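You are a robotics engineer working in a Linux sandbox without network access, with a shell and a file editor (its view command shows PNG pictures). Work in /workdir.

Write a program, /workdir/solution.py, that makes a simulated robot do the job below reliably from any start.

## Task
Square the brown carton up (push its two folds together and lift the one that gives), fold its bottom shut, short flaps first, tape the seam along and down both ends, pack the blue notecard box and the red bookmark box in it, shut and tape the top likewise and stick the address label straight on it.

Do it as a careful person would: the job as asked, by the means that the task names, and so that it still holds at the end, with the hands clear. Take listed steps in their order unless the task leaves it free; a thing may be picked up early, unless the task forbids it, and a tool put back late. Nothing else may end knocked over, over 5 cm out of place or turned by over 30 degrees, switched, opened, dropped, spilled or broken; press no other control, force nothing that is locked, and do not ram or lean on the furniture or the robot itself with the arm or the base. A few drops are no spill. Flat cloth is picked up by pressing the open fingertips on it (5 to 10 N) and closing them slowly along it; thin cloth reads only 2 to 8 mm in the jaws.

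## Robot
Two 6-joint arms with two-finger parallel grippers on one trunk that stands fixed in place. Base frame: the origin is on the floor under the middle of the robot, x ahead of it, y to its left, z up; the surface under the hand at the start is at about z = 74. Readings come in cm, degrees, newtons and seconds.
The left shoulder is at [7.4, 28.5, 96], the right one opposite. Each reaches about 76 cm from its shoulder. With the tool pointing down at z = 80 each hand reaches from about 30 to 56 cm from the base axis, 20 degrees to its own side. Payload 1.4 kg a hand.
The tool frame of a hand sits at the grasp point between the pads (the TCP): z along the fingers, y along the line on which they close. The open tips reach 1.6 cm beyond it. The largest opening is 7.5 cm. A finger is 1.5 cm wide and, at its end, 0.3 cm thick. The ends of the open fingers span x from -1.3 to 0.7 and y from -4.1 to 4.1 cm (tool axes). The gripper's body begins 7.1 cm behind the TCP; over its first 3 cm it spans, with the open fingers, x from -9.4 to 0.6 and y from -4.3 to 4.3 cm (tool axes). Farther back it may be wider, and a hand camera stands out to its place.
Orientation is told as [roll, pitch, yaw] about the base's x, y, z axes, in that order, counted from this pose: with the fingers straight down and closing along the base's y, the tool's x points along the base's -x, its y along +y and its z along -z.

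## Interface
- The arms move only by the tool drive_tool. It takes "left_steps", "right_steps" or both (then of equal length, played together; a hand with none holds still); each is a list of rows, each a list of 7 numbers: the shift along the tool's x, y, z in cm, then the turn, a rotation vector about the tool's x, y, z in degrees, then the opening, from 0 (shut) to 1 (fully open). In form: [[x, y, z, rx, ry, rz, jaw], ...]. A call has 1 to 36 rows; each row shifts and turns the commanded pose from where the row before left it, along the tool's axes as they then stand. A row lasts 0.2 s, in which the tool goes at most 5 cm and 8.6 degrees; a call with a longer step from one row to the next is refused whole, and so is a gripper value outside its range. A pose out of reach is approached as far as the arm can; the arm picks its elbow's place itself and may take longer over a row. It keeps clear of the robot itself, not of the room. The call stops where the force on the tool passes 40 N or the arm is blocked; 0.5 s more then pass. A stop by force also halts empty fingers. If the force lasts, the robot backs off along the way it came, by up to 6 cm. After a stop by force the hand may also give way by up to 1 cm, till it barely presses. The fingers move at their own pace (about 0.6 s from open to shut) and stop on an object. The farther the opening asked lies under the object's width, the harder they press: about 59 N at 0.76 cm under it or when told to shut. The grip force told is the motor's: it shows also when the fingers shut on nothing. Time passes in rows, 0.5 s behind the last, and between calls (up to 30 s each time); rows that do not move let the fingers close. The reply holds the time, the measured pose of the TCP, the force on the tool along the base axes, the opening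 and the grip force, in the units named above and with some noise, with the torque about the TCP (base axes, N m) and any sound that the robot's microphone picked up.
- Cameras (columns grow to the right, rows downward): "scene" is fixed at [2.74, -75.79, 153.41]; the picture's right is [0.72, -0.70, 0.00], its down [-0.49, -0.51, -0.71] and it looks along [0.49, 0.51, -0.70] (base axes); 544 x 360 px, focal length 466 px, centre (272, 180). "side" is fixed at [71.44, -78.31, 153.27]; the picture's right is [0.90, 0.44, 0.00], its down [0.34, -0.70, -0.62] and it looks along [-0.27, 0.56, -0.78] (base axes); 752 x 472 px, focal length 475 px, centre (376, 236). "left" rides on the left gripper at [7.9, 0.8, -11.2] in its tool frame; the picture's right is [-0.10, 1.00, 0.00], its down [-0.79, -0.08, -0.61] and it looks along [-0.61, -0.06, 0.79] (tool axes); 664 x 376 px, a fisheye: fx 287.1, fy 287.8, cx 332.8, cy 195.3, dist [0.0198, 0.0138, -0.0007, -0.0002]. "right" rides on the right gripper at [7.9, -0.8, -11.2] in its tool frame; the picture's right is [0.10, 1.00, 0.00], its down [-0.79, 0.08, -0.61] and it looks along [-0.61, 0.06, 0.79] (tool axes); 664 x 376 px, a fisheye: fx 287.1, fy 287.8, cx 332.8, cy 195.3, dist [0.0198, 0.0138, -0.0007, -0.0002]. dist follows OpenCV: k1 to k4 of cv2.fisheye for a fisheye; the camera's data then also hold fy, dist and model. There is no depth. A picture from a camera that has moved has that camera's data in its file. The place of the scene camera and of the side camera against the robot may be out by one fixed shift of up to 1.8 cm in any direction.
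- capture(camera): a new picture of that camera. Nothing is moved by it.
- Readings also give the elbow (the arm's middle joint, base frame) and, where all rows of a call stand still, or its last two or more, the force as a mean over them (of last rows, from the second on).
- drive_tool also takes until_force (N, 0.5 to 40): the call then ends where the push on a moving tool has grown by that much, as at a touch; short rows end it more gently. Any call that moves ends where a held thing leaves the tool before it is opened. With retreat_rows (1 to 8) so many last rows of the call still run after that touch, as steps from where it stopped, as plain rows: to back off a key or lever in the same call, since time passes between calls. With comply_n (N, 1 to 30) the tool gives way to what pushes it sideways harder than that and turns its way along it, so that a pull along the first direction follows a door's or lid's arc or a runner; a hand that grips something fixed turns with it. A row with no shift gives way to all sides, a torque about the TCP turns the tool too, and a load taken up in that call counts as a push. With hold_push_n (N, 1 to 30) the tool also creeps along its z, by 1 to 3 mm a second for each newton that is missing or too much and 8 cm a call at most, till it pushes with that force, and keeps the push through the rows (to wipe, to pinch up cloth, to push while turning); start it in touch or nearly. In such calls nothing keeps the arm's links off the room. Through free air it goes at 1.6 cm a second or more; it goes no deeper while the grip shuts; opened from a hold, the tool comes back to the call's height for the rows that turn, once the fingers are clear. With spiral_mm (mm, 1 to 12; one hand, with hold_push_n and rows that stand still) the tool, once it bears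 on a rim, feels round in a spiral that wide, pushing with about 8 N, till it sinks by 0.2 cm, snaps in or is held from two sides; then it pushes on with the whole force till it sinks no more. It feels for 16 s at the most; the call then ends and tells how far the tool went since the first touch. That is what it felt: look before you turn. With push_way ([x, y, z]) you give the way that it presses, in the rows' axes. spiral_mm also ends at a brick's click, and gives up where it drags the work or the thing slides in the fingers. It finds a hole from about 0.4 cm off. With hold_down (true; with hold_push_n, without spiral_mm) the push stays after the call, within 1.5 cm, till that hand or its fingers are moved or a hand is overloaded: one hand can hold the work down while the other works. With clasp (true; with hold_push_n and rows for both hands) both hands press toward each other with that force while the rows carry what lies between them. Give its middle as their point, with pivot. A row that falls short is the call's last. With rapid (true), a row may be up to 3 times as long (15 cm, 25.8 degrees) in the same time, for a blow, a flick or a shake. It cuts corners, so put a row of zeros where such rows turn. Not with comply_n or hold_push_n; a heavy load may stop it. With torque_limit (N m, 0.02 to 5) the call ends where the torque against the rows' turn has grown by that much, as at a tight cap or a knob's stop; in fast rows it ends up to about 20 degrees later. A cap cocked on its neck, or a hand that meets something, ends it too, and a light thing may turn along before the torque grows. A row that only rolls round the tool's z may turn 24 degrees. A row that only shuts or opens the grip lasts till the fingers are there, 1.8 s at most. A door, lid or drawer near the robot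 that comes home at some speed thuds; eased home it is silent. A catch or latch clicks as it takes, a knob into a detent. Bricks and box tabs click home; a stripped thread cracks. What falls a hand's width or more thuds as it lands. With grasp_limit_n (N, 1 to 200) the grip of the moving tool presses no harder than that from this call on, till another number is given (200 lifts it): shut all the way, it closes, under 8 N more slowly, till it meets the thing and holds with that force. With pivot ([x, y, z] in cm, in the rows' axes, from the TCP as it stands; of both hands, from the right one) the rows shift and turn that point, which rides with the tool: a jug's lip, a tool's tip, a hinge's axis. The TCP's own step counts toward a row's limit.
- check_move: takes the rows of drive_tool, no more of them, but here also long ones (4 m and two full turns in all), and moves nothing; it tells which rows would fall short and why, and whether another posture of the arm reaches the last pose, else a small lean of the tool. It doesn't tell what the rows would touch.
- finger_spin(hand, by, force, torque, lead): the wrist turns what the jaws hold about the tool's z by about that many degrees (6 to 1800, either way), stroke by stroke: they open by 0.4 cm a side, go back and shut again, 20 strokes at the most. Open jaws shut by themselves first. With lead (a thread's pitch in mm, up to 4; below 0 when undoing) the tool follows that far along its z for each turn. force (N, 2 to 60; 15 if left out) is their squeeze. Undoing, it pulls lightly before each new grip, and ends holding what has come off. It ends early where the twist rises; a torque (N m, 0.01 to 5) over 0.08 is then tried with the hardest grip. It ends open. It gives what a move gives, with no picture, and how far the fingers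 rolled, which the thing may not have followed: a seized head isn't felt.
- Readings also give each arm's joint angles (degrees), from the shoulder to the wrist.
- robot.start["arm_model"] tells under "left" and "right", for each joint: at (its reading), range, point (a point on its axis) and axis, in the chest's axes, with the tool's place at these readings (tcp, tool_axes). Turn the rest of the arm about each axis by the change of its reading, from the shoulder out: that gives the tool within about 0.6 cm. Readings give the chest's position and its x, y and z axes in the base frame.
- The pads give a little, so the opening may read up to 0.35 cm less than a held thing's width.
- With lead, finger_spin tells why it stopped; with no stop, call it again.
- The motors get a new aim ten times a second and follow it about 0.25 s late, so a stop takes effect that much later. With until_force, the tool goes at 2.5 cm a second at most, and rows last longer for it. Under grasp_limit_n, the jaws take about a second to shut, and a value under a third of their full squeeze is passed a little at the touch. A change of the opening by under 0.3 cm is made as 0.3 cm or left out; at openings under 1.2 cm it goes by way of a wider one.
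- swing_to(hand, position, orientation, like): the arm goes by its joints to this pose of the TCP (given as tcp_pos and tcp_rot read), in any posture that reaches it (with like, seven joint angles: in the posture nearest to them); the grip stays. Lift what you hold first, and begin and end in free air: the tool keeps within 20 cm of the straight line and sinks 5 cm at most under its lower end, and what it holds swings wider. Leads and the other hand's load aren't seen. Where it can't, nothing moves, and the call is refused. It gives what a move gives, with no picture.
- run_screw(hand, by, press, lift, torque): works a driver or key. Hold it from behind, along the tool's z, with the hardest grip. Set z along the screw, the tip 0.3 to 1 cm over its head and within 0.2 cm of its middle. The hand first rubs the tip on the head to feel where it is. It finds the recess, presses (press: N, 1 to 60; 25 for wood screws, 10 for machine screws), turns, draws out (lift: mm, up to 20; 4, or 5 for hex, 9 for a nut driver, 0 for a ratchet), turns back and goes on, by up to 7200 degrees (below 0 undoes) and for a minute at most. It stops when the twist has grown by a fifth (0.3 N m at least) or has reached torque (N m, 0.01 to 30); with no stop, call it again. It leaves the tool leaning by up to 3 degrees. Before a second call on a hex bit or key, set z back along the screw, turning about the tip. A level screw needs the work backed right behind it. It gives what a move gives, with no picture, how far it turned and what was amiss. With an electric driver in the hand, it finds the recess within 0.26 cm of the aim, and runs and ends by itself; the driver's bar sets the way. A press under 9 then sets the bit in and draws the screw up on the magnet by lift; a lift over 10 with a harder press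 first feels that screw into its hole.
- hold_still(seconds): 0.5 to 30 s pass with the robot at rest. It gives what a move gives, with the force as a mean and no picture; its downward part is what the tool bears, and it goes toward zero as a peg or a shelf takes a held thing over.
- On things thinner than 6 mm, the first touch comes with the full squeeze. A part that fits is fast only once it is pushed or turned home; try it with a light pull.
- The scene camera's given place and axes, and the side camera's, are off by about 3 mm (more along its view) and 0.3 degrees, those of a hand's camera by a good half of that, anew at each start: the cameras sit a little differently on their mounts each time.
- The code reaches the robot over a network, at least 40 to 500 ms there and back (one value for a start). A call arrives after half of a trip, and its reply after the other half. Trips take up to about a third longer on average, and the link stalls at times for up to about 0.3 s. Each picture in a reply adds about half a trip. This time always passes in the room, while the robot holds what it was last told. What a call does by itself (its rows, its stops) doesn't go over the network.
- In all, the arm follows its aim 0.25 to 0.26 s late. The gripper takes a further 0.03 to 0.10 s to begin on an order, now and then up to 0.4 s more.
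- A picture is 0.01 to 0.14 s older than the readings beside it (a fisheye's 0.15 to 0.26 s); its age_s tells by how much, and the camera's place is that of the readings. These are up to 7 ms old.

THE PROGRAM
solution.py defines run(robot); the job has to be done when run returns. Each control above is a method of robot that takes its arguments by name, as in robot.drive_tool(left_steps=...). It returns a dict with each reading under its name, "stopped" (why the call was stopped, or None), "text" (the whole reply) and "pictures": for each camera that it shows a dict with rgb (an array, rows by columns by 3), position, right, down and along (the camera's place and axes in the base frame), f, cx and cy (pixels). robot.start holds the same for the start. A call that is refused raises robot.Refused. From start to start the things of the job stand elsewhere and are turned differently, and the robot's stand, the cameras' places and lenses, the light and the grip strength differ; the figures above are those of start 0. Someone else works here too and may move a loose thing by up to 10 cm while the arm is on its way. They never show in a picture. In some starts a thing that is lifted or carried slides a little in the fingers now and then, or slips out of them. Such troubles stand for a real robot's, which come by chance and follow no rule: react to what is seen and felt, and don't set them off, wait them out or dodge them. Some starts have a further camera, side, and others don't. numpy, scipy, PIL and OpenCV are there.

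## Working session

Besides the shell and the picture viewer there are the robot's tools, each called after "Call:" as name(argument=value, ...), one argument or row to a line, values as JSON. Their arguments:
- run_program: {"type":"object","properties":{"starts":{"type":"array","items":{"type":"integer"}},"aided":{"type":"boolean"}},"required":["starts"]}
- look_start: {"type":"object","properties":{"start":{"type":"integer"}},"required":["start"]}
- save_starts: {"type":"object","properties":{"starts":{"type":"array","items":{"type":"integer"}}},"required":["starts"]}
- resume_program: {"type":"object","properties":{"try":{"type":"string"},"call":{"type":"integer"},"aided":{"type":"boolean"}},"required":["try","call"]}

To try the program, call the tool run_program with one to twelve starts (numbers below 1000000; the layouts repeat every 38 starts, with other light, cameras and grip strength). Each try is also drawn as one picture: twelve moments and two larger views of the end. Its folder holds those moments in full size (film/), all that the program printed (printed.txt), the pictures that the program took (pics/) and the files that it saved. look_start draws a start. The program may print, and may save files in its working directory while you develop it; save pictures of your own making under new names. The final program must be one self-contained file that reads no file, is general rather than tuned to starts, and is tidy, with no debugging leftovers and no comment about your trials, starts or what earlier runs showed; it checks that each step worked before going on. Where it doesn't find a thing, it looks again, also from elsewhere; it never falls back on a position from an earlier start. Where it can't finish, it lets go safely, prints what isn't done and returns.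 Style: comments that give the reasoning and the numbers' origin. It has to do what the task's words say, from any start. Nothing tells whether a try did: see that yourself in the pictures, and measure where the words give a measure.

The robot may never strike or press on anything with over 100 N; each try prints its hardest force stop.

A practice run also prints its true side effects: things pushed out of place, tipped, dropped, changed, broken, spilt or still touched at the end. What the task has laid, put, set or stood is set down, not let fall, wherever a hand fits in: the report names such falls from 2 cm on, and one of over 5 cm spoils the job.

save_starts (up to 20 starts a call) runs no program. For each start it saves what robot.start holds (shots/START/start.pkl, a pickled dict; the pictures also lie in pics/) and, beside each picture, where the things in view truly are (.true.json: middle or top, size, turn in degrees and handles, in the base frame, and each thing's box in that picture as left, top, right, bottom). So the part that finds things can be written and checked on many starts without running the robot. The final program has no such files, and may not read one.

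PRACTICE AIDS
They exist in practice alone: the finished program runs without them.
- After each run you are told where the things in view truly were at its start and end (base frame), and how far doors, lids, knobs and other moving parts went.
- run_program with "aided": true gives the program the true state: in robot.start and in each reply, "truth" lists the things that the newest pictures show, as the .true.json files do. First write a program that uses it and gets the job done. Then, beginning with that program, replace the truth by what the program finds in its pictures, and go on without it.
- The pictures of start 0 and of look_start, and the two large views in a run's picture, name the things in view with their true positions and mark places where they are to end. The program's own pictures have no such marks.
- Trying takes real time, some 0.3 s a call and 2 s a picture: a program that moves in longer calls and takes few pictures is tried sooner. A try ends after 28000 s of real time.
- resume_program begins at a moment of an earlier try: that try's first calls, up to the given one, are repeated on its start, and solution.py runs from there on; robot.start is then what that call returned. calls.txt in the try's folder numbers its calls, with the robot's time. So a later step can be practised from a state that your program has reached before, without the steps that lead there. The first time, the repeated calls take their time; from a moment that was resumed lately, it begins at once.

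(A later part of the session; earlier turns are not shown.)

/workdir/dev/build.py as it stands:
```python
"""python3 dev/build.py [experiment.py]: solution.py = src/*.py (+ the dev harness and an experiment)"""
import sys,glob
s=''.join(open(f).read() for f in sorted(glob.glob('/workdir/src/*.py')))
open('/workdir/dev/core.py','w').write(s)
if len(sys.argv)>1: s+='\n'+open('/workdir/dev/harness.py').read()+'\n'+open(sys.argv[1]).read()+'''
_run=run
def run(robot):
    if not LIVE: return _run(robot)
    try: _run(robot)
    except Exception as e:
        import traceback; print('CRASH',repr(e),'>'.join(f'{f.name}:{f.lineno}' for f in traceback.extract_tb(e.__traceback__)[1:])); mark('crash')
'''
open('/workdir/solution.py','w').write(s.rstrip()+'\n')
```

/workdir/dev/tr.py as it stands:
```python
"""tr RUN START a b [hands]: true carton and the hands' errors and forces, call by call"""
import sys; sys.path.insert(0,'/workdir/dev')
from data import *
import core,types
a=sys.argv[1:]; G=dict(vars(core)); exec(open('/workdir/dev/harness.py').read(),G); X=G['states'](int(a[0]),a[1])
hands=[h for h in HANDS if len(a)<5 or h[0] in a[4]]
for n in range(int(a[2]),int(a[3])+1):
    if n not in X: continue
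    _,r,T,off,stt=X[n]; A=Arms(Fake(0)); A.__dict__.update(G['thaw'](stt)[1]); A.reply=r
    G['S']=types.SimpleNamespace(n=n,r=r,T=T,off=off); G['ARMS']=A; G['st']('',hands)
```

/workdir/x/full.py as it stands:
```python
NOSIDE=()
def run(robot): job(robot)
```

```bash
cd /workdir && python3 dev/tr.py 107 127 150 177 2>&1 | cut -c1-190; cat src/60_square.py
```

```text
#150  c[36.8 -21.6 74.6] hd78 dz0.02 th0 sh2 B:0,-0,-0,0 T:-1,-0,0,0 L e[0.6 -0.3 0.1] F[-3.5 1.6 -5.8] w0.0 R e[-0.0 -0.7 0.2] F[1.3 4.1 -9.1] w0.0
#151  c[36.8 -21.6 74.6] hd78 dz0.02 th0 sh2 B:0,-0,-0,0 T:-1,-0,0,0 L e[-0.0 -0.1 -0.2] F[0.0 0.2 0.8] w0.0 R e[-0.0 0.1 -0.0] F[0.1 -0.2 -0.0] w0.0
#152  c[36.8 -21.6 74.6] hd78 dz0.02 th0 sh2 B:0,-0,-0,0 T:-1,-0,0,0 L e[-0.0 -0.1 -0.2] F[0.0 0.2 0.8] w0.0 R e[0.1 0.1 0.1] F[0.1 0.1 -0.8] w0.0
#153  c[36.8 -21.6 74.6] hd78 dz0.02 th0 sh2 B:0,-0,-0,0 T:-1,-0,0,0 L e[-0.0 -0.1 -0.2] F[0.0 0.2 0.8] w0.0 R e[0.1 0.1 0.1] F[0.1 0.1 -0.8] w0.0
#154  c[36.8 -21.6 74.6] hd78 dz0.02 th0 sh2 B:0,-0,-0,0 T:-1,-0,0,0 L e[-0.0 -0.1 -0.2] F[0.0 0.2 0.8] w0.0 R e[0.1 0.1 0.1] F[0.1 0.1 -0.8] w0.0
#155  c[36.8 -21.6 74.6] hd78 dz0.02 th0 sh2 B:0,-0,-0,0 T:-1,-0,0,0 L e[-0.0 -0.2 -0.2] F[0.0 0.2 0.7] w0.0 R e[0.1 0.1 0.1] F[0.1 0.1 -0.8] w0.0
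#156  c[36.8 -21.6 74.6] hd78 dz0.02 th0 sh2 B:0,-0,-0,0 T:-1,-0,0,0 L e[-0.0 -0.2 -0.2] F[0.0 0.2 0.7] w0.0 R e[0.1 0.1 0.1] F[0.1 0.1 -0.8] w0.0
#157  c[36.8 -21.6 74.6] hd78 dz0.02 th0 sh2 B:0,-0,-0,0 T:-1,-0,0,0 L e[-0.0 -0.2 -0.2] F[0.0 0.2 0.7] w0.0 R e[0.1 0.1 0.1] F[0.1 0.1 -0.8] w0.0
#158  c[36.8 -21.6 74.6] hd78 dz0.02 th0 sh2 B:0,-0,-0,0 T:-1,-0,0,0 L e[0.1 -0.3 0.4] F[0.1 -0.1 -0.8] w0.0 R e[0.1 0.1 0.1] F[0.1 0.1 -0.9] w0.0
#159  c[36.8 -21.6 74.6] hd78 dz0.02 th0 sh2 B:0,-0,-0,0 T:-1,-0,0,0 L e[0.1 -0.3 0.4] F[0.1 -0.1 -0.8] w0.0 R e[0.1 0.3 0.2] F[-0.2 -0.3 -0.5] w1.0
#160  c[36.8 -21.6 74.6] hd78 dz0.02 th0 sh2 B:0,-0,-0,0 T:-1,-0,0,0 L e[-0.2 0.1 1.8] F[1.6 -5.4 -9.7] w0.0 R e[0.1 -0.1 0.2] F[0.1 0.6 -3.4] w1.0
#161  c[36.4 -21.2 74.6] hd77 dz0.02 th0 sh2 B:0,-0,0,0 T:0,-0,0,0 L e[-0.3 1.8 2.0] F[-0.1 -23.5 -15.8] w0.0 R e[-0.8 -0.6 0.1] F[4.6 14.4 -5.6] w1.0
#162  c[38.5 -14.9 81.6] hd77 dz0.00 th0 sh94 B:0,-0,0,-0 T:2,-0,0,0 L e[1.3 -0.3 1.6] F[-0.8 -4.0 -6.6] w0.0 R e[-0.1 -0.2 -0.2] F[0.4 1.6 -5.9] w1.0
#163  c[38.6 -14.5 81.5] hd76 dz-0.00 th0 sh97 B:0,-0,0,-0 T:4,-0,0,0 L e[-0.3 -0.6 -0.4] F[-0.0 3.5 2.8] w0.0 R e[-0.1 -0.1 -0.3] F[0.2 0.8 -6.5] w1.0
#164  c[38.6 -14.5 81.5] hd76 dz-0.00 th0 sh98 B:0,-0,0,-0 T:4,-0,0,0 L e[1.0 0.6 -2.0] F[-1.2 0.9 20.4] w0.0 R e[-0.1 -0.1 -0.3] F[0.2 0.8 -6.5] w1.0
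#165  c[38.6 -14.5 81.5] hd76 dz-0.00 th0 sh98 B:0,-0,0,-0 T:4,-0,0,0 L e[0.0 -0.0 -0.2] F[-0.1 0.2 1.7] w0.0 R e[-0.1 -0.1 -0.3] F[0.2 0.8 -6.5] w1.0
#166  c[37.5 -13.4 81.3] hd68 dz-0.00 th0 sh105 B:1,-1,1,-0 T:7,-0,0,-1 L e[0.0 -0.0 -0.1] F[-0.1 0.2 1.0] w0.0 R e[0.3 0.1 0.4] F[0.2 0.3 -1.6] w1.0
#167  c[36.4 -16.0 81.5] hd68 dz0.00 th0 sh82 B:1,-1,1,-0 T:7,-0,0,-1 L e[0.0 -0.0 -0.1] F[-0.1 0.2 1.0] w0.0 R e[0.2 0.0 0.2] F[-0.2 -0.3 -0.5] w1.0
#168  c[36.4 -16.0 81.5] hd68 dz0.00 th0 sh82 B:1,-1,1,-0 T:7,-0,0,-1 L e[-0.0 0.1 0.1] F[0.0 -0.5 -0.5] w0.0 R e[0.2 -0.0 0.2] F[-0.2 -0.1 -0.5] w1.0
#169  c[36.4 -16.0 81.5] hd68 dz0.00 th0 sh82 B:1,-1,1,-0 T:7,-0,0,-1 L e[0.0 0.1 0.1] F[-0.0 -0.5 -0.5] w0.0 R e[0.2 -0.0 0.2] F[-0.2 -0.0 -0.6] w1.0
#170  c[36.4 -16.0 81.5] hd68 dz0.00 th0 sh82 B:1,-1,1,-0 T:7,-0,0,-1 L e[0.0 0.1 0.1] F[-0.0 -0.5 -0.5] w0.0 R e[0.2 -0.0 0.2] F[-0.2 -0.0 -0.6] w1.0
#171  c[36.4 -16.0 81.5] hd68 dz0.00 th0 sh82 B:1,-1,1,-0 T:7,-0,0,-1 L e[0.0 0.1 0.1] F[-0.0 -0.5 -0.5] w0.0 R e[0.3 -0.1 0.3] F[0.2 0.6 -2.0] w1.0
#172  c[36.4 -16.0 81.5] hd68 dz0.00 th0 sh82 B:1,-1,1,-0 T:7,-0,0,-1 L e[0.0 0.1 0.1] F[-0.0 -0.5 -0.5] w0.0 R e[0.1 -0.0 0.1] F[0.2 0.2 -0.8] w1.0
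#173  c[36.4 -16.0 81.5] hd68 dz0.00 th0 sh82 B:1,-1,1,-0 T:7,-0,0,-1 L e[0.0 0.1 0.1] F[-0.0 -0.5 -0.5] w0.0 R e[-0.0 0.1 0.0] F[-0.0 -0.3 -0.0] w1.0
#174  c[36.4 -16.0 81.5] hd68 dz0.00 th0 sh82 B:1,-1,1,-0 T:7,-0,0,-1 L e[0.0 0.1 0.1] F[-0.0 -0.5 -0.5] w0.0 R e[-0.0 0.1 0.0] F[-0.0 -0.3 -0.0] w1.0
#175  c[36.4 -16.0 81.5] hd68 dz0.00 th0 sh82 B:1,-1,1,-0 T:7,-0,0,-1 L e[-0.0 0.1 0.1] F[0.0 -0.5 -0.4] w0.0 R e[-0.0 0.1 0.0] F[0.0 -0.2 -0.0] w1.0
#176  c[36.4 -16.0 81.5] hd68 dz0.00 th0 sh82 B:1,-1,1,-0 T:7,-0,0,-1 L e[-0.0 0.1 0.1] F[0.0 -0.5 -0.4] w0.0 R e[-0.0 0.1 0.0] F[0.0 -0.2 -0.0] w1.0
#177  c[36.4 -16.0 81.5] hd68 dz0.00 th0 sh82 B:1,-1,1,-0 T:7,-0,0,-1 L e[-0.0 0.1 0.1] F[0.0 -0.5 -0.4] w0.0 R e[-0.0 0.1 0.0] F[0.0 -0.2 -0.0] w1.0


# ---------------------------------------------------------------- squaring the carton up

# Up to this corner angle the right fold lies low enough to be met along the table.
NEARLY_FLAT = 10


def opened(flat, corner):
    """The lying tube at another corner angle, its lower wall where it was."""
    return lying_carton(flat.place + level(flat.yaw) * WIDTH / 2 * (cos(flat.corner) - cos(corner)), flat.yaw, corner)


# Ways to hold the hands at the folds: the slant against the carton's length, and the roll. Slanted,
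# the left hand has its body on the side away from the wall that is going to rise before it.
AT_FOLDS = {"left": [(180, -90), (180, 90), (155, 90), (205, -90)], "right": list(product((-20, 0, 20), (90, -90)))}


def on_fold(flat, hand, style, corner, push=0.0, lift=2.0):
    """The left fingertips against the left fold; the right fold in the notch of the right ones.

    The right hand pushes along the short wall, which keeps the fold in the notch, and lifts it with
    the 2 N that the four creases take.
    """
    d, lower = level(flat.yaw), flat.walls()[0][3]
    out, onwards = Z * sin(corner) - d * cos(corner), Z * cos(corner) + d * sin(corner)
    force, (slant, roll) = lift * onwards - push * out, style
    if hand == "left":
        turn = pointing(flat.yaw + slant, np.interp(corner, (40, 80), (33, 38)), roll)
        return tips_at(lower + d * LENGTH / 2, turn, 0, -d * (force @ d) - (2 + 0.1 * push) * Z)
    tilt = np.interp(corner, (30, 70, 90, 120), (35, 52, 45, 30))
    return tips_at(lower - d * LENGTH / 2 + (WIDTH - 0.1) * out, pointing(flat.yaw + slant, tilt, roll), 0.13, force)


def together(poses):
    """From a list of both hands' aims to each hand's list."""
    return {hand: [pose[hand] for pose in poses] for hand in poses[0]}


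def beside_fold(flat, hand, style, height):
    aim = on_fold(flat, hand, style, flat.corner * (flat.corner > NEARLY_FLAT))
    return Aim(aim.place + level(flat.yaw) * (2 if hand == "left" else -2) + height * Z, aim.turn, aim.jaw)


def ease_at_fold(work, flat, hand, style):
    way = [beside_fold(flat, hand, style, height) for height in (0, 2.5, 5)]
    way += [on_fold(flat, hand, style, corner) for corner in ((30, 70, 90, 115, 140) if hand == "right" else ())]
    yield min(work.ease(flat, **{hand: way}), work.over_table(way[0].tip) - 1)
    # The robot keeps its commands clear of the trunk, and they lie well beyond the fold.
    yield gaps_to(work.arms.commanded_balls(hand, [on_fold(flat, hand, style, 7, 17)]), []).min() + 2


def leaning_wall(flat):
    """The left wall with its flaps when the tube is leant over farthest."""
    (middle, *_), (along, *_), (inward, *_) = opened(flat, 140).walls()
    return Box(middle, np.c_[along, inward, cross(along, inward)], vec(WIDTH / 2, CARD / 2, CREASE[0] + FLAP[0]))


def square_up(work, push):
    arms, flat, d = work.arms, work.carton, level(work.carton.yaw)
    styles = {hand: choose("square the carton up", AT_FOLDS[hand],
                           lambda style: ease_at_fold(work, flat, hand, style)) for hand in HANDS}

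    def ways(steps, hands=HANDS):
        return {hand: [on_fold(flat, hand, styles[hand], *step) for step in steps] for hand in hands}

    def corner_felt():
        span = arms.measured("right").tip - arms.measured("left").tip + LENGTH * d
        return np.degrees(np.arctan2(span[2], -span @ d))

    work.travel(**{hand: beside_fold(flat, hand, styles[hand], 5) for hand in HANDS})
    # The tips slide up to the folds on the table, so that they meet both layers.
    arms.move(step=1.5, **{hand: replace(beside_fold(flat, hand, styles[hand], -0.1), force=-2 * Z) for hand in HANDS})
    arms.move(step=0.7, **ways([(flat.corner, 2, 0)] if flat.corner > NEARLY_FLAT else [(0, 2, -2), (0, 12, -2)]))
    # The flat carton buckles at about 14 N, and then takes less and less.
    steps = [(3, 12, 0), (7, push, 0.5), (15, push, 1), (25, 11, 2), (40, 8, 2), (55, 6, 2), (70, 5, 2)]
    # Short of upright, the tube would slide off to the left as soon as that hand leaves.
    for lift in (1.5, 4, 7):
        arms.move(step=0.8, turn=3, **ways([step for step in steps if step[0] > corner_felt() - 3] + [(90, 6, lift)]))
        if corner_felt() > 86:
            break
    # The soft left arm has given way a little, and the tube with it.
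    flat = flat.slid(np.clip((arms.measured("left").tip - arms.aim["left"].tip) @ d, 0, 2) * d)
    work.note(opened(flat, corner_felt()))
    check(work.carton.corner > 86, "the folds do not give")
    arms.move(left=beside_fold(opened(flat, FLAT), "left", styles["left"], 2), **ways([(93, 7, 1.5)], ["right"]))
    work.rest("left")
    # The creases spring back by about 50 degrees, so the tube is leant over as far as it goes.
    arms.move(step=0.8, turn=3, **ways([(100, 7, 1.5), (115, 6, 1.5), (128, 4, 1.5), (140, 3, 1.5), (130, 1, 0),
                                        (115, 0, 0), (100, 0, 0)], ["right"]))
    arms.move(right=arms.aim["right"].shifted(5 * Z))
    work.note(opened(flat, 80))


def tipped(place, yaw, angle, corner):
    """The tube with its near end raised from lying (0 degrees) to standing (90)."""
    d = level(yaw)
    return Carton(place, turned(d * angle) @ np.c_[d, Z, cross(d, Z)], corner)


def raising(lying, standing):
    """The carton on its way from lying to standing, 2.5 cm clear of the table."""
    way = []
    for k in np.linspace(0, 1, 7):
        place = lying.place + k * (standing.place - lying.place)
        place[2] = TABLE + 2.5 + (standing.place[2] - TABLE) * sin(90 * k) + (lying.place[2] - TABLE) * cos(90 * k)
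        way.append(replace(tipped(place, lying.yaw + k * wrap(standing.yaw - lying.yaw), 90 * k, lying.corner),
                           upper=lying.upper))
    return way


# Ways to pinch a flap for raising: the hand, its slant off the tube's axis, its droop, and how far
# along the flap it goes towards its own side.
PINCHES = [("left", 55, 20, 0), ("left", 55, 35, 5), ("left", 70, 35, 5), ("right", 55, 20, 0)]


def pinching_long(carton, pinch, lying, jaw=0):
    """On the uppermost flap at the near end, from the hand's own side.

    As far as the tube is lying, the fingers droop against the flap, to keep the hand off the trunk.
    That leaves the flap bent out by 8 degrees, which the standing pose allows for.
    """
    (hand, slant, droop, along), (d, n, u) = pinch, carton.turn.T
    side, droop = d if hand == "left" else -d, 8 + lying * (droop - 8)
    point = carton.walls()[0][2] - (CREASE[2] + FLAP[2] - 2.5) * u + along * side
    return tips_at(point, axes((u * cos(droop) - n * sin(droop)) * cos(slant) - side * sin(slant), side), jaw)


def taking_long(lying, pinch):
    on = pinching_long(lying, pinch, 1, 0.5)
    return [on.shifted(1.5 * Z - 5 * lying.turn[:, 2]), on]


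def room_to_pinch(work, lying):
    return roomiest(PINCHES, lambda pinch: work.ease(lying, **{pinch[0]: taking_long(lying, pinch)}))[1]


def standing_way(pinch, lying, standing):
    """Aims for: the open fingers off the flap, on it, the raising, setting down, drawing off."""
    poses = raising(lying, standing)
    way = [pinching_long(pose, pinch, k) for pose, k in zip(poses, np.linspace(1, 0, len(poses)))]
    last = way[-1].shifted(-2.6 * Z)
    return [*taking_long(lying, pinch), *way, last, replace(last, jaw=0.5).backed(6)]


def stand_up(work, place_for):
    """Raise the lying tube by a long flap and stand it at place_for(work, a further rating)."""
    if room_to_pinch(work, work.carton) < -0.3:
        slide(work, "raise the carton", product(work.edge + np.arange(9, 28, 2), range(-28, -2, 3), range(70, 120, 10)),
              lambda tube: [room_to_pinch(work, tube) + 0.5])
    arms, lying = work.arms, work.carton

    def pinch_for(standing):
        def rate(pinch):
            way = standing_way(pinch, lying, standing)
            # Where the flap is taken is not up to the place, so that counts only where it is tight.
            yield 3 * work.ease(without=["carton"], **{pinch[0]: way[:3]}) + 2
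            yield work.ease(without=["carton"], **{pinch[0]: way[3:]})

        return roomiest(PINCHES, rate)

    standing = place_for(work, lambda place: (work.passage(raising(lying, place)), pinch_for(place)[1]))
    pinch = pinch_for(standing)[0]
    hand, (off, on, *way, down, away) = pinch[0], standing_way(pinch, lying, standing)
    work.travel(**{hand: off})
    arms.move(**{hand: on})
    check(0.05 < arms.grip(hand, 0) < 1, "the fingers have missed the flap")
    arms.load[hand] = Load(1.0, (lying.place - on.place) @ on.turn)
    arms.move(turn=5, **{hand: way})
    arms.move(step=1, **{hand: down})
    arms.load[hand] = Load()
    arms.grip(hand, 0.5)
    arms.move(**{hand: away})
    # The lower long wall is now the near one.
    work.note(replace(standing, corner=180 - lying.corner))


def pressing(carton, spots, force=0.0, before=None):
    """Shut fingertips on spots on top of the carton. The table holds it back with half of their force."""
    aims, top = {}, carton.box().corners()[:, 2].max() - 0.2
    for hand, (spot, turn) in spots.items():
        point = carton.place + carton.turn @ spot
        pull = np.zeros(3) if before is None else point - before.place - before.turn @ spot
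        pull = 0.5 * pull / max(np.linalg.norm(pull), 0.3)
        aims[hand] = tips_at(vec(*point[:2], top), turn, 0, force * (pull - Z))
    return aims


def sliding(carton, goal, share=1.0):
    change = vec(*(goal.place - carton.place)[:2], wrap(goal.yaw - carton.yaw))
    return [carton.slid(k * change) for k in np.linspace(0, share, 7)]


def drags(carton, goal):
    """Ways to drag the carton towards the goal: one hand can only shift it, two can also turn it.

    The pads' rubber touches only while the fingers tilt by under 30 degrees, and the pull adds a few.
    """
    single = [(sliding(carton, goal), {"right": (np.zeros(3), pointing(20, tilt))}) for tilt in (10, 24)]
    double, inside = [], np.abs(carton.box().half - 2.8)
    for share, far, across, tilt in product((1, 0.6, 0.3), (13, 9), (90, 115, 65, 140), (18, 24)):
        way = sliding(carton, goal, share)
        spot = np.clip(far * level(across) @ way[3].turn, -inside, inside)
        double.append((way, {"left": (spot, pointing(-50, tilt)), "right": (-spot, pointing(35, 20))}))
    if abs(wrap(goal.yaw - carton.yaw)) < 1:
        return single + double
    return double + drags(carton, laid(carton, *goal.place[:2], carton.yaw))[:2]


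def drag(work, goal):
    """Drag the flat or the shut carton towards the goal."""
    arms, carton = work.arms, work.carton

    def rate(choice):
        yield work.passage(choice[0]) + 1
        yield work.ease(carton, **together([pressing(pose, choice[1]) for pose in choice[0]]))

    way, spots = choose("drag the carton", drags(carton, goal), rate)
    work.travel(**{hand: aim.shifted(5 * Z) for hand, aim in pressing(carton, spots).items()})
    # Slowly, as the arms are stiff along their fingers and the carton may not lie quite flat.
    check(arms.move(step=0.6, **together([pressing(carton, spots, force) for force in (0, 6)])),
          "the carton does not lie flat")
    arms.move(step=1, **together([pressing(pose, spots, 6, before) for before, pose in zip(way, way[1:])]))
    # Friction holds the soft arms back by a centimetre or two, which is added to their aims.
    arms.move(step=1, **{hand: arms.aim[hand].shifted((arms.aim[hand].tip - arms.measured(hand).tip) * (1, 1, 0))
                         for hand in spots})
    arms.move(**{hand: [aim, aim.shifted(6 * Z)] for hand, aim in pressing(way[-1], spots).items()})
    work.note(way[-1])


def bring_flat(work):
    """Drag the flat carton to where both hands can square it up and one can then raise it."""
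    def rooms_at(flat):
        tube = opened(flat, 80)
        yield work.gap_round(flat) + 1
        yield min(apart(leaning_wall(flat), box) for box in work.boxes("table", "carton")) + 0.5
        yield work.over_table(flat.place) - 3
        for hand in HANDS:
            yield roomiest(AT_FOLDS[hand], partial(ease_at_fold, work, flat, hand), ample=3)[1]
        # A tube that lies too near the trunk to be raised can still be slid off between both hands.
        yield max(room_to_pinch(work, tube) + 1, min(1.5, least(rooms_to_clasp(work, [tube, tube]))))

    def rate(goal):
        yield work.passage(sliding(flat, goal)) + 1
        yield from rooms_at(goal)

    for drags_left in range(5, -1, -1):
        flat = work.find(work.carton, work.look_at("right", work.carton.place, 38) + work.picture(*work.eyes.fixed))
        now = least(rooms_at(flat))
        if now > 0.3 * drags_left or not drags_left:
            return
        spots = product(work.edge + np.arange(6, 30, 2.5), range(-34, -8, 3), (*range(60, 125, 10), flat.yaw))
        goal, room = best_place(flat, spots, rate, ample=3)
        if now > room - 0.8:
            return
        drag(work, goal)
```

```bash
cd /workdir && python3 dev/build.py x/full.py && timeout 500 python3 dev/mock.py 17 | tail -3
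```

```text
17 ok 365c 3522r 126p 19s
```

Call:
run_program(
  starts=[131,132,133,134,135,136,137,138,139,140,141,142],
  aided=true,
)

```text
start 131: the program ran to its end; ended at 1318 s after 646 calls; force stops 0; side effects: none; picture: runs/109_start131/film.png
truly, at the start (base frame, cm): brown carton middle [38.0, -10.3, 74.2], turned -67.0 degrees; blue notecard box middle [39.5, 10.7, 75.6], turned 97.0 degrees; brown carton inside top [34.1, -11.9, 81.6], turned -67.0 degrees; red bookmark box middle [45.7, 23.7, 75.3], turned -98.0 degrees; address label middle [54.7, 11.3, 81.5], turned -117.0 degrees; brown carton front bottom flap middle [30.1, -13.6, 74.2], turned to 0.0 degrees (shut 90.0, open 0.0); brown carton back bottom flap middle [35.8, -26.9, 75.1], turned to 0.0 degrees (shut 90.0, open 0.0); brown carton left bottom flap middle [29.2, -10.5, 74.8], turned to 0.0 degrees (shut 90.0, open 0.0); brown carton back wall middle [43.6, -23.6, 75.1], turned to 178.0 degrees (shut 90.0, open 0.0); brown carton left wall middle [36.7, -7.3, 74.8], turned to 2.0 degrees (shut 90.0, open 0.0); brown carton front top flap middle [45.8, -6.9, 74.2], turned to 0.0 degrees (shut 90.0, open 0.0); brown carton left top flap middle [44.1, -4.1, 74.8], turned to 0.0 degrees (shut 90.0, open 0.0); brown carton back top flap middle [51.5, -20.2, 75.1], turned to 0.0 degrees (shut 90.0, open 0.0); teal stream sample card middle [45.1, 73.2, 75.7], turned -89.0 degrees; red tape gun middle [44.5, -47.6, 76.9], turned 10.0 degrees; pink blossom sample card middle [45.1, 81.0, 75.7], turned -90.0 degrees
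truly, at the end (base frame, cm): brown carton middle [48.7, -12.3, 79.0], turned -51.0 degrees; address label middle [39.8, -18.8, 84.0], turned -141.0 degrees; brown carton back wall middle [37.4, -22.0, 79.0], turned to 91.5 degrees (shut 90.0, open 0.0); brown carton back top flap middle [40.2, -19.6, 83.8], turned to 90.3 degrees (shut 90.0, open 0.0); red tape gun middle [44.6, -47.6, 76.9], turned 10.0 degrees; brown carton right top flap middle [47.4, -22.6, 83.4], turned to 89.9 degrees (shut 90.0, open 0.0); brown carton back bottom flap middle [40.2, -19.6, 74.2], turned to 90.0 degrees (shut 90.0, open 0.0); brown carton left top flap middle [38.7, -11.7, 83.4], turned to 89.9 degrees (shut 90.0, open 0.0); brown carton right wall middle [49.8, -25.4, 79.0], turned to 88.5 degrees (shut 90.0, open 0.0); brown carton left wall middle [36.3, -8.9, 79.0], turned to 88.5 degrees (shut 90.0, open 0.0); brown carton front top flap middle [45.8, -14.6, 83.8], turned to 90.2 degrees (shut 90.0, open 0.0)
truly, parts that move: brown carton front bottom flap turns from 90 (shut) to 0 (open) degrees: 0 at the start, -0.5 to 90.3 on the way, 90 at the end; brown carton back bottom flap turns from 90 (shut) to 0 (open) degrees: 0 at the start, -25.6 to 90.3 on the way, 90 at the end; brown carton left bottom flap turns from 90 (shut) to 0 (open) degrees: 0 at the start, -18.4 to 143.7 on the way, 89.7 at the end; brown carton back wall turns from 90 (shut) to 0 (open) degrees: 178 at the start, 79.2 to 178 on the way, 91.5 at the end; brown carton left wall turns from 90 (shut) to 0 (open) degrees: 2 at the start, 2 to 100.8 on the way, 88.5 at the end; brown carton front top flap turns from 90 (shut) to 0 (open) degrees: 0 at the start, -15.4 to 90.3 on the way, 90.2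 at the end; brown carton left top flap turns from 90 (shut) to 0 (open) degrees: 0 at the start, -8.7 to 143.5 on the way, 89.9 at the end; brown carton back top flap turns from 90 (shut) to 0 (open) degrees: 0 at the start, -0.4 to 90.3 on the way, 90.3 at the end

start 132: the program ran to its end; ended at 1248 s after 628 calls; force stops 0; side effects: none; picture: runs/109_start132/film.png
truly, at the start (base frame, cm): brown carton middle [45.7, -18.2, 74.2], turned 1.0 degrees; blue notecard box middle [44.0, 5.3, 75.6], turned -154.0 degrees; brown carton inside top [45.8, -22.4, 81.6], turned 1.0 degrees; red bookmark box middle [40.8, 20.9, 75.3], turned 110.0 degrees; address label middle [59.3, 10.5, 81.5], turned -69.0 degrees; brown carton left wall middle [42.4, -18.3, 74.8], turned to 2.0 degrees (shut 90.0, open 0.0); brown carton left top flap middle [42.3, -10.2, 74.8], turned to 0.0 degrees (shut 90.0, open 0.0); brown carton left bottom flap middle [42.6, -26.4, 74.8], turned to 0.0 degrees (shut 90.0, open 0.0); brown carton front top flap middle [45.5, -9.7, 74.2], turned to 0.0 degrees (shut 90.0, open 0.0); brown carton front bottom flap middle [45.9, -26.7, 74.2], turned to 0.0 degrees (shut 90.0, open 0.0); brown carton back wall middle [60.2, -17.9, 75.1], turned to 178.0 degrees (shut 90.0, open 0.0); brown carton back top flap middle [60.0, -9.4, 75.1], turned to 0.0 degrees (shut 90.0, open 0.0); brown carton back bottom flap middle [60.3, -26.4, 75.1], turned to 0.0 degrees (shut 90.0, open 0.0); brown carton right top flap middle [63.3, -9.8, 74.4], turned to -0.0 degrees (shut 90.0, open 0.0); teal stream sample card middle [50.1, 73.2, 75.7], turned -89.0 degrees; brown carton right bottom flap middle [63.6, -26.0, 74.4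], turned to -0.0 degrees (shut 90.0, open 0.0)
truly, at the end (base frame, cm): brown carton middle [50.0, -12.4, 79.0], turned -51.0 degrees; address label middle [41.4, -19.6, 84.0], turned -141.0 degrees; brown carton back wall middle [38.7, -22.1, 79.0], turned to 91.5 degrees (shut 90.0, open 0.0); brown carton back top flap middle [41.6, -19.7, 83.8], turned to 90.3 degrees (shut 90.0, open 0.0); brown carton left top flap middle [40.0, -11.8, 83.4], turned to 89.9 degrees (shut 90.0, open 0.0); brown carton back bottom flap middle [41.6, -19.7, 74.2], turned to 90.0 degrees (shut 90.0, open 0.0); brown carton right top flap middle [48.7, -22.7, 83.4], turned to 89.9 degrees (shut 90.0, open 0.0); red tape gun middle [49.5, -47.9, 76.9], turned 9.0 degrees; brown carton left wall middle [37.6, -9.0, 79.0], turned to 88.5 degrees (shut 90.0, open 0.0); brown carton right wall middle [51.1, -25.5, 79.0], turned to 88.5 degrees (shut 90.0, open 0.0); brown carton front top flap middle [47.1, -14.7, 83.8], turned to 90.3 degrees (shut 90.0, open 0.0)
truly, parts that move: brown carton left wall turns from 90 (shut) to 0 (open) degrees: 2 at the start, 2 to 101.2 on the way, 88.5 at the end; brown carton left top flap turns from 90 (shut) to 0 (open) degrees: 0 at the start, -18.5 to 139.5 on the way, 89.9 at the end; brown carton left bottom flap turns from 90 (shut) to 0 (open) degrees: 0 at the start, -29.4 to 141.9 on the way, 89.7 at the end; brown carton front top flap turns from 90 (shut) to 0 (open) degrees: 0 at the start, -14.2 to 90.3 on the way, 90.3 at the end; brown carton front bottom flap turns from 90 (shut) to 0 (open) degrees: 0 at the start, -0.7 to 90.3 on the way, 90 at the end; brown carton back wall turns from 90 (shut) to 0 (open) degrees: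 178 at the start, 78.8 to 178 on the way, 91.5 at the end; brown carton back top flap turns from 90 (shut) to 0 (open) degrees: 0 at the start, -0.5 to 90.3 on the way, 90.3 at the end; brown carton back bottom flap turns from 90 (shut) to 0 (open) degrees: 0 at the start, -26.4 to 90.3 on the way, 90 at the end

start 133: the program ran to its end; ended at 1289 s after 624 calls; force stops 0; side effects: none; picture: runs/109_start133/film.png
truly, at the start (base frame, cm): brown carton middle [50.1, -7.5, 74.2], turned -79.0 degrees; blue notecard box middle [50.1, 12.4, 75.6], turned -12.0 degrees; brown carton inside top [46.0, -8.3, 81.6], turned -79.0 degrees; red bookmark box middle [45.5, 32.6, 75.3], turned -91.0 degrees; address label middle [64.3, 8.4, 81.5], turned -95.0 degrees; brown carton left bottom flap middle [41.5, -5.8, 74.8], turned to 0.0 degrees (shut 90.0, open 0.0); brown carton front bottom flap middle [41.8, -9.1, 74.2], turned to 0.0 degrees (shut 90.0, open 0.0); brown carton left wall middle [49.5, -4.3, 74.8], turned to 2.0 degrees (shut 90.0, open 0.0); brown carton back bottom flap middle [44.4, -23.3, 75.1], turned to 0.0 degrees (shut 90.0, open 0.0); brown carton right bottom flap middle [45.4, -26.5, 74.4], turned to -0.0 degrees (shut 90.0, open 0.0); brown carton back wall middle [52.8, -21.8, 75.1], turned to 178.0 degrees (shut 90.0, open 0.0); brown carton left top flap middle [57.5, -2.8, 74.8], turned to 0.0 degrees (shut 90.0, open 0.0); brown carton front top flap middle [58.5, -6.0, 74.2], turned to 0.0 degrees (shut 90.0, open 0.0); brown carton right wall middle [53.4, -25.0, 74.4], turned to 2.0 degrees (shut 90.0, open 0.0); brown carton back top flap middle [61.2, -20.2, 75.1], turned to 0.0 degrees (shut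 90.0, open 0.0); brown carton right top flap middle [61.4, -23.5, 74.4], turned to -0.0 degrees (shut 90.0, open 0.0)
truly, at the end (base frame, cm): brown carton middle [49.3, -12.4, 79.0], turned -50.0 degrees; address label middle [40.5, -19.2, 84.0], turned -140.0 degrees; brown carton back wall middle [38.2, -22.3, 79.0], turned to 91.6 degrees (shut 90.0, open 0.0); brown carton back top flap middle [41.0, -19.9, 83.8], turned to 90.2 degrees (shut 90.0, open 0.0); brown carton left top flap middle [39.3, -12.0, 83.4], turned to 89.9 degrees (shut 90.0, open 0.0); brown carton right top flap middle [48.2, -22.8, 83.4], turned to 89.9 degrees (shut 90.0, open 0.0); brown carton left wall middle [36.8, -9.2, 79.0], turned to 88.4 degrees (shut 90.0, open 0.0); brown carton front top flap middle [46.4, -14.8, 83.8], turned to 90.2 degrees (shut 90.0, open 0.0); brown carton right wall middle [50.6, -25.5, 79.0], turned to 88.4 degrees (shut 90.0, open 0.0); red tape gun middle [49.6, -47.7, 76.9], turned 9.0 degrees
truly, parts that move: brown carton left bottom flap turns from 90 (shut) to 0 (open) degrees: 0 at the start, -29 to 145.6 on the way, 89.7 at the end; brown carton front bottom flap turns from 90 (shut) to 0 (open) degrees: 0 at the start, -0.5 to 90.3 on the way, 90 at the end; brown carton left wall turns from 90 (shut) to 0 (open) degrees: 2 at the start, 2 to 101.7 on the way, 88.4 at the end; brown carton back bottom flap turns from 90 (shut) to 0 (open) degrees: 0 at the start, -12.5 to 90.3 on the way, 90 at the end; brown carton right bottom flap turns from 90 (shut) to 0 (open) degrees: -0 at the start, -0.6 to 145.5 on the way, 89.7 at the end; brown carton back wall turns from 90 (shut) to 0 (open) degrees: 178 at the start, 78.3 to 178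 on the way, 91.6 at the end; brown carton left top flap turns from 90 (shut) to 0 (open) degrees: 0 at the start, -18 to 142.9 on the way, 89.9 at the end; brown carton front top flap turns from 90 (shut) to 0 (open) degrees: 0 at the start, -14.6 to 90.3 on the way, 90.2 at the end

start 134: the program ran to its end; ended at 1275 s after 657 calls; force stops 0; side effects: none; picture: runs/109_start134/film.png
truly, at the start (base frame, cm): brown carton middle [53.1, -29.7, 74.2], turned -158.0 degrees; blue notecard box middle [44.4, 0.8, 75.6], turned -13.0 degrees; brown carton inside top [51.6, -25.8, 81.6], turned -158.0 degrees; red bookmark box middle [56.6, 19.6, 75.3], turned -91.0 degrees; address label middle [60.2, 3.7, 81.5], turned -67.0 degrees; brown carton back bottom flap middle [36.5, -27.3, 75.1], turned to 0.0 degrees (shut 90.0, open 0.0); brown carton right bottom flap middle [33.6, -28.9, 74.4], turned to -0.0 degrees (shut 90.0, open 0.0); brown carton back wall middle [39.7, -35.2, 75.1], turned to 178.0 degrees (shut 90.0, open 0.0); brown carton right wall middle [36.7, -36.4, 74.4], turned to 2.0 degrees (shut 90.0, open 0.0); brown carton front bottom flap middle [49.9, -21.8, 74.2], turned to 0.0 degrees (shut 90.0, open 0.0); brown carton left bottom flap middle [53.1, -21.0, 74.8], turned to 0.0 degrees (shut 90.0, open 0.0); brown carton left wall middle [56.2, -28.5, 74.8], turned to 2.0 degrees (shut 90.0, open 0.0); brown carton back top flap middle [42.9, -43.1, 75.1], turned to 0.0 degrees (shut 90.0, open 0.0); brown carton right top flap middle [39.7, -43.9, 74.4], turned to -0.0 degrees (shut 90.0, open 0.0); brown carton front top flap middle [56.3, -37.6, 74.2], turned to 0.0 degrees (shut 90.0, open 0.0);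 brown carton left top flap middle [59.2, -36.0, 74.8], turned to 0.0 degrees (shut 90.0, open 0.0)
truly, at the end (base frame, cm): brown carton middle [49.8, -12.2, 79.0], turned -50.0 degrees; address label middle [41.3, -19.0, 84.0], turned -141.0 degrees; brown carton back wall middle [38.6, -21.9, 79.0], turned to 91.5 degrees (shut 90.0, open 0.0); brown carton back top flap middle [41.5, -19.6, 83.8], turned to 90.3 degrees (shut 90.0, open 0.0); brown carton left top flap middle [39.8, -11.6, 83.4], turned to 89.9 degrees (shut 90.0, open 0.0); brown carton right top flap middle [48.7, -22.5, 83.4], turned to 89.9 degrees (shut 90.0, open 0.0); brown carton left wall middle [37.4, -8.8, 79.0], turned to 88.5 degrees (shut 90.0, open 0.0); brown carton right wall middle [51.1, -25.3, 79.0], turned to 88.5 degrees (shut 90.0, open 0.0); brown carton front top flap middle [47.0, -14.5, 83.8], turned to 90.3 degrees (shut 90.0, open 0.0); red tape gun middle [49.3, -57.6, 76.9], turned 9.0 degrees
truly, parts that move: brown carton back bottom flap turns from 90 (shut) to 0 (open) degrees: 0 at the start, -27.5 to 90.3 on the way, 90 at the end; brown carton right bottom flap turns from 90 (shut) to 0 (open) degrees: -0 at the start, -0.3 to 146.1 on the way, 89.7 at the end; brown carton back wall turns from 90 (shut) to 0 (open) degrees: 178 at the start, 78.6 to 178 on the way, 91.5 at the end; brown carton right wall turns from 90 (shut) to 0 (open) degrees: 2 at the start, 2 to 101.4 on the way, 88.5 at the end; brown carton front bottom flap turns from 90 (shut) to 0 (open) degrees: 0 at the start, -0.7 to 90.3 on the way, 90 at the end; brown carton left bottom flap turns from 90 (shut) to 0 (open) degrees: 0 at the start, -28.6 to 143.7 on the way, 89.7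 at the end; brown carton left wall turns from 90 (shut) to 0 (open) degrees: 2 at the start, 2 to 101.4 on the way, 88.5 at the end; brown carton back top flap turns from 90 (shut) to 0 (open) degrees: 0 at the start, -0.5 to 90.3 on the way, 90.3 at the end

start 135: the program ran to its end; ended at 1283 s after 662 calls; force stops 0; side effects: none; picture: runs/109_start135/film.png
truly, at the start (base frame, cm): brown carton middle [46.4, -8.5, 74.2], turned -83.0 degrees; blue notecard box middle [51.0, 19.8, 75.6], turned 103.0 degrees; brown carton inside top [42.2, -9.0, 81.6], turned -83.0 degrees; red bookmark box middle [39.8, 17.4, 75.3], turned -173.0 degrees; address label middle [67.8, 4.6, 81.5], turned -98.0 degrees; brown carton left bottom flap middle [37.9, -6.3, 74.8], turned to 0.0 degrees (shut 90.0, open 0.0); brown carton front bottom flap middle [38.0, -9.6, 74.2], turned to 0.0 degrees (shut 90.0, open 0.0); brown carton left wall middle [46.0, -5.3, 74.8], turned to 2.0 degrees (shut 90.0, open 0.0); brown carton back bottom flap middle [39.8, -24.0, 75.1], turned to 0.0 degrees (shut 90.0, open 0.0); brown carton back wall middle [48.3, -22.9, 75.1], turned to 178.0 degrees (shut 90.0, open 0.0); brown carton left top flap middle [54.0, -4.2, 74.8], turned to 0.0 degrees (shut 90.0, open 0.0); brown carton front top flap middle [54.9, -7.4, 74.2], turned to 0.0 degrees (shut 90.0, open 0.0); brown carton back top flap middle [56.7, -21.8, 75.1], turned to 0.0 degrees (shut 90.0, open 0.0)
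truly, at the end (base frame, cm): brown carton middle [52.9, -10.7, 79.0], turned -50.0 degrees; address label middle [44.3, -17.7, 84.0], turned -139.0 degrees; brown carton back wall middle [41.7, -20.6, 79.0], turned to 91.2 degrees (shut 90.0, open 0.0); brown carton back top flap middle [44.5, -18.2, 83.8], turned to 90.3 degrees (shut 90.0, open 0.0); brown carton left top flap middle [42.8, -10.3, 83.4], turned to 89.9 degrees (shut 90.0, open 0.0); brown carton back bottom flap middle [44.5, -18.2, 74.2], turned to 90.0 degrees (shut 90.0, open 0.0); brown carton right top flap middle [51.8, -21.0, 83.4], turned to 89.9 degrees (shut 90.0, open 0.0); brown carton left wall middle [40.3, -7.5, 79.0], turned to 88.8 degrees (shut 90.0, open 0.0); brown carton right wall middle [54.2, -23.8, 79.0], turned to 88.8 degrees (shut 90.0, open 0.0); brown carton front top flap middle [50.0, -13.1, 83.8], turned to 90.2 degrees (shut 90.0, open 0.0)
truly, parts that move: brown carton left bottom flap turns from 90 (shut) to 0 (open) degrees: 0 at the start, -18.8 to 142.2 on the way, 89.7 at the end; brown carton front bottom flap turns from 90 (shut) to 0 (open) degrees: 0 at the start, -1.2 to 90.3 on the way, 90 at the end; brown carton left wall turns from 90 (shut) to 0 (open) degrees: 2 at the start, 2 to 101.4 on the way, 88.8 at the end; brown carton back bottom flap turns from 90 (shut) to 0 (open) degrees: 0 at the start, -11.9 to 90.3 on the way, 90 at the end; brown carton back wall turns from 90 (shut) to 0 (open) degrees: 178 at the start, 78.6 to 178 on the way, 91.2 at the end; brown carton left top flap turns from 90 (shut) to 0 (open) degrees: 0 at the start, -19.2 to 138.9 on the way, 89.9 at the end; brown carton front top flap turns from 90 (shut)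 to 0 (open) degrees: 0 at the start, -15.5 to 90.3 on the way, 90.2 at the end; brown carton back top flap turns from 90 (shut) to 0 (open) degrees: 0 at the start, -0.7 to 90.3 on the way, 90.3 at the end

start 136: the program ran to its end; ended at 1500 s after 672 calls; force stops 1, the hardest at 40 N; side effects: none; picture: runs/109_start136/film.png
truly, at the start (base frame, cm): brown carton middle [39.7, -7.2, 74.2], turned -75.0 degrees; blue notecard box middle [46.4, 12.1, 75.6], turned 58.0 degrees; brown carton inside top [35.7, -8.3, 81.6], turned -75.0 degrees; red bookmark box middle [34.3, 17.3, 75.3], turned 170.0 degrees; address label middle [50.0, 25.5, 81.5], turned -58.0 degrees; brown carton left bottom flap middle [31.0, -6.2, 74.8], turned to 0.0 degrees (shut 90.0, open 0.0); brown carton front bottom flap middle [31.5, -9.4, 74.2], turned to 0.0 degrees (shut 90.0, open 0.0); brown carton back bottom flap middle [35.2, -23.4, 75.1], turned to 0.0 degrees (shut 90.0, open 0.0); brown carton left wall middle [38.9, -4.1, 74.8], turned to 2.0 degrees (shut 90.0, open 0.0); brown carton right bottom flap middle [36.4, -26.5, 74.4], turned to -0.0 degrees (shut 90.0, open 0.0); brown carton left top flap middle [46.7, -2.0, 74.8], turned to 0.0 degrees (shut 90.0, open 0.0); brown carton back wall middle [43.4, -21.2, 75.1], turned to 178.0 degrees (shut 90.0, open 0.0); label feeder middle [53.0, 27.3, 77.7], turned -58.0 degrees; brown carton front top flap middle [47.9, -5.0, 74.2], turned to 0.0 degrees (shut 90.0, open 0.0); brown carton back top flap middle [51.7, -19.0, 75.1], turned to 0.0 degrees (shut 90.0, open 0.0); red tape gun middle [44.5, -42.6, 76.9], turned 10.0 degrees
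truly, at the end (base frame, cm): brown carton middle [50.8, -13.2, 79.0], turned -51.0 degrees; address label middle [41.6, -20.5, 84.0], turned -143.0 degrees; brown carton back wall middle [39.5, -22.9, 79.0], turned to 91.6 degrees (shut 90.0, open 0.0); brown carton back top flap middle [42.4, -20.6, 83.8], turned to 90.2 degrees (shut 90.0, open 0.0); red tape gun middle [44.4, -42.8, 76.9], turned 9.0 degrees; brown carton left top flap middle [40.8, -12.6, 83.4], turned to 89.9 degrees (shut 90.0, open 0.0); brown carton right top flap middle [49.5, -23.5, 83.4], turned to 89.9 degrees (shut 90.0, open 0.0); brown carton left wall middle [38.4, -9.8, 79.0], turned to 88.4 degrees (shut 90.0, open 0.0); brown carton front top flap middle [48.0, -15.6, 83.8], turned to 90.2 degrees (shut 90.0, open 0.0); brown carton right wall middle [51.9, -26.3, 79.0], turned to 88.4 degrees (shut 90.0, open 0.0); label feeder middle [53.0, 27.3, 77.7], turned -58.0 degrees
truly, parts that move: brown carton left bottom flap turns from 90 (shut) to 0 (open) degrees: 0 at the start, -18 to 142.3 on the way, 89.7 at the end; brown carton front bottom flap turns from 90 (shut) to 0 (open) degrees: 0 at the start, -0.3 to 90.3 on the way, 90 at the end; brown carton back bottom flap turns from 90 (shut) to 0 (open) degrees: 0 at the start, -11.5 to 90.3 on the way, 90 at the end; brown carton left wall turns from 90 (shut) to 0 (open) degrees: 2 at the start, 2 to 101.9 on the way, 88.4 at the end; brown carton right bottom flap turns from 90 (shut) to 0 (open) degrees: -0 at the start, -0.4 to 145.1 on the way, 89.7 at the end; brown carton left top flap turns from 90 (shut) to 0 (open) degrees: 0 at the start, -18.3 to 142.8 on the way, 89.9 at the end; brown carton back wall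 turns from 90 (shut) to 0 (open) degrees: 178 at the start, 78.1 to 178 on the way, 91.6 at the end; brown carton front top flap turns from 90 (shut) to 0 (open) degrees: 0 at the start, -14.7 to 90.3 on the way, 90.2 at the end

start 137: the program ran to its end; ended at 1249 s after 638 calls; force stops 0; side effects: none; picture: runs/109_start137/film.png
truly, at the start (base frame, cm): brown carton middle [47.5, -18.6, 74.2], turned -57.0 degrees; blue notecard box middle [46.9, 20.9, 75.6], turned 62.0 degrees; brown carton inside top [44.0, -20.9, 81.6], turned -57.0 degrees; red bookmark box middle [35.7, 16.0, 75.3], turned -8.0 degrees; address label middle [58.8, 11.6, 81.5], turned -108.0 degrees; brown carton left bottom flap middle [39.0, -20.3, 74.8], turned to 0.0 degrees (shut 90.0, open 0.0); brown carton front bottom flap middle [40.4, -23.2, 74.2], turned to 0.0 degrees (shut 90.0, open 0.0); brown carton left wall middle [45.8, -15.8, 74.8], turned to 2.0 degrees (shut 90.0, open 0.0); brown carton left top flap middle [52.6, -11.4, 74.8], turned to 0.0 degrees (shut 90.0, open 0.0); brown carton front top flap middle [54.7, -13.9, 74.2], turned to 0.0 degrees (shut 90.0, open 0.0); brown carton back bottom flap middle [48.3, -35.4, 75.1], turned to 0.0 degrees (shut 90.0, open 0.0); teal stream sample card middle [50.1, 68.2, 75.7], turned -89.0 degrees; brown carton back wall middle [55.4, -30.7, 75.1], turned to 178.0 degrees (shut 90.0, open 0.0); brown carton back top flap middle [62.6, -26.1, 75.1], turned to 0.0 degrees (shut 90.0, open 0.0); pink blossom sample card middle [50.1, 76.0, 75.7], turned -90.0 degrees
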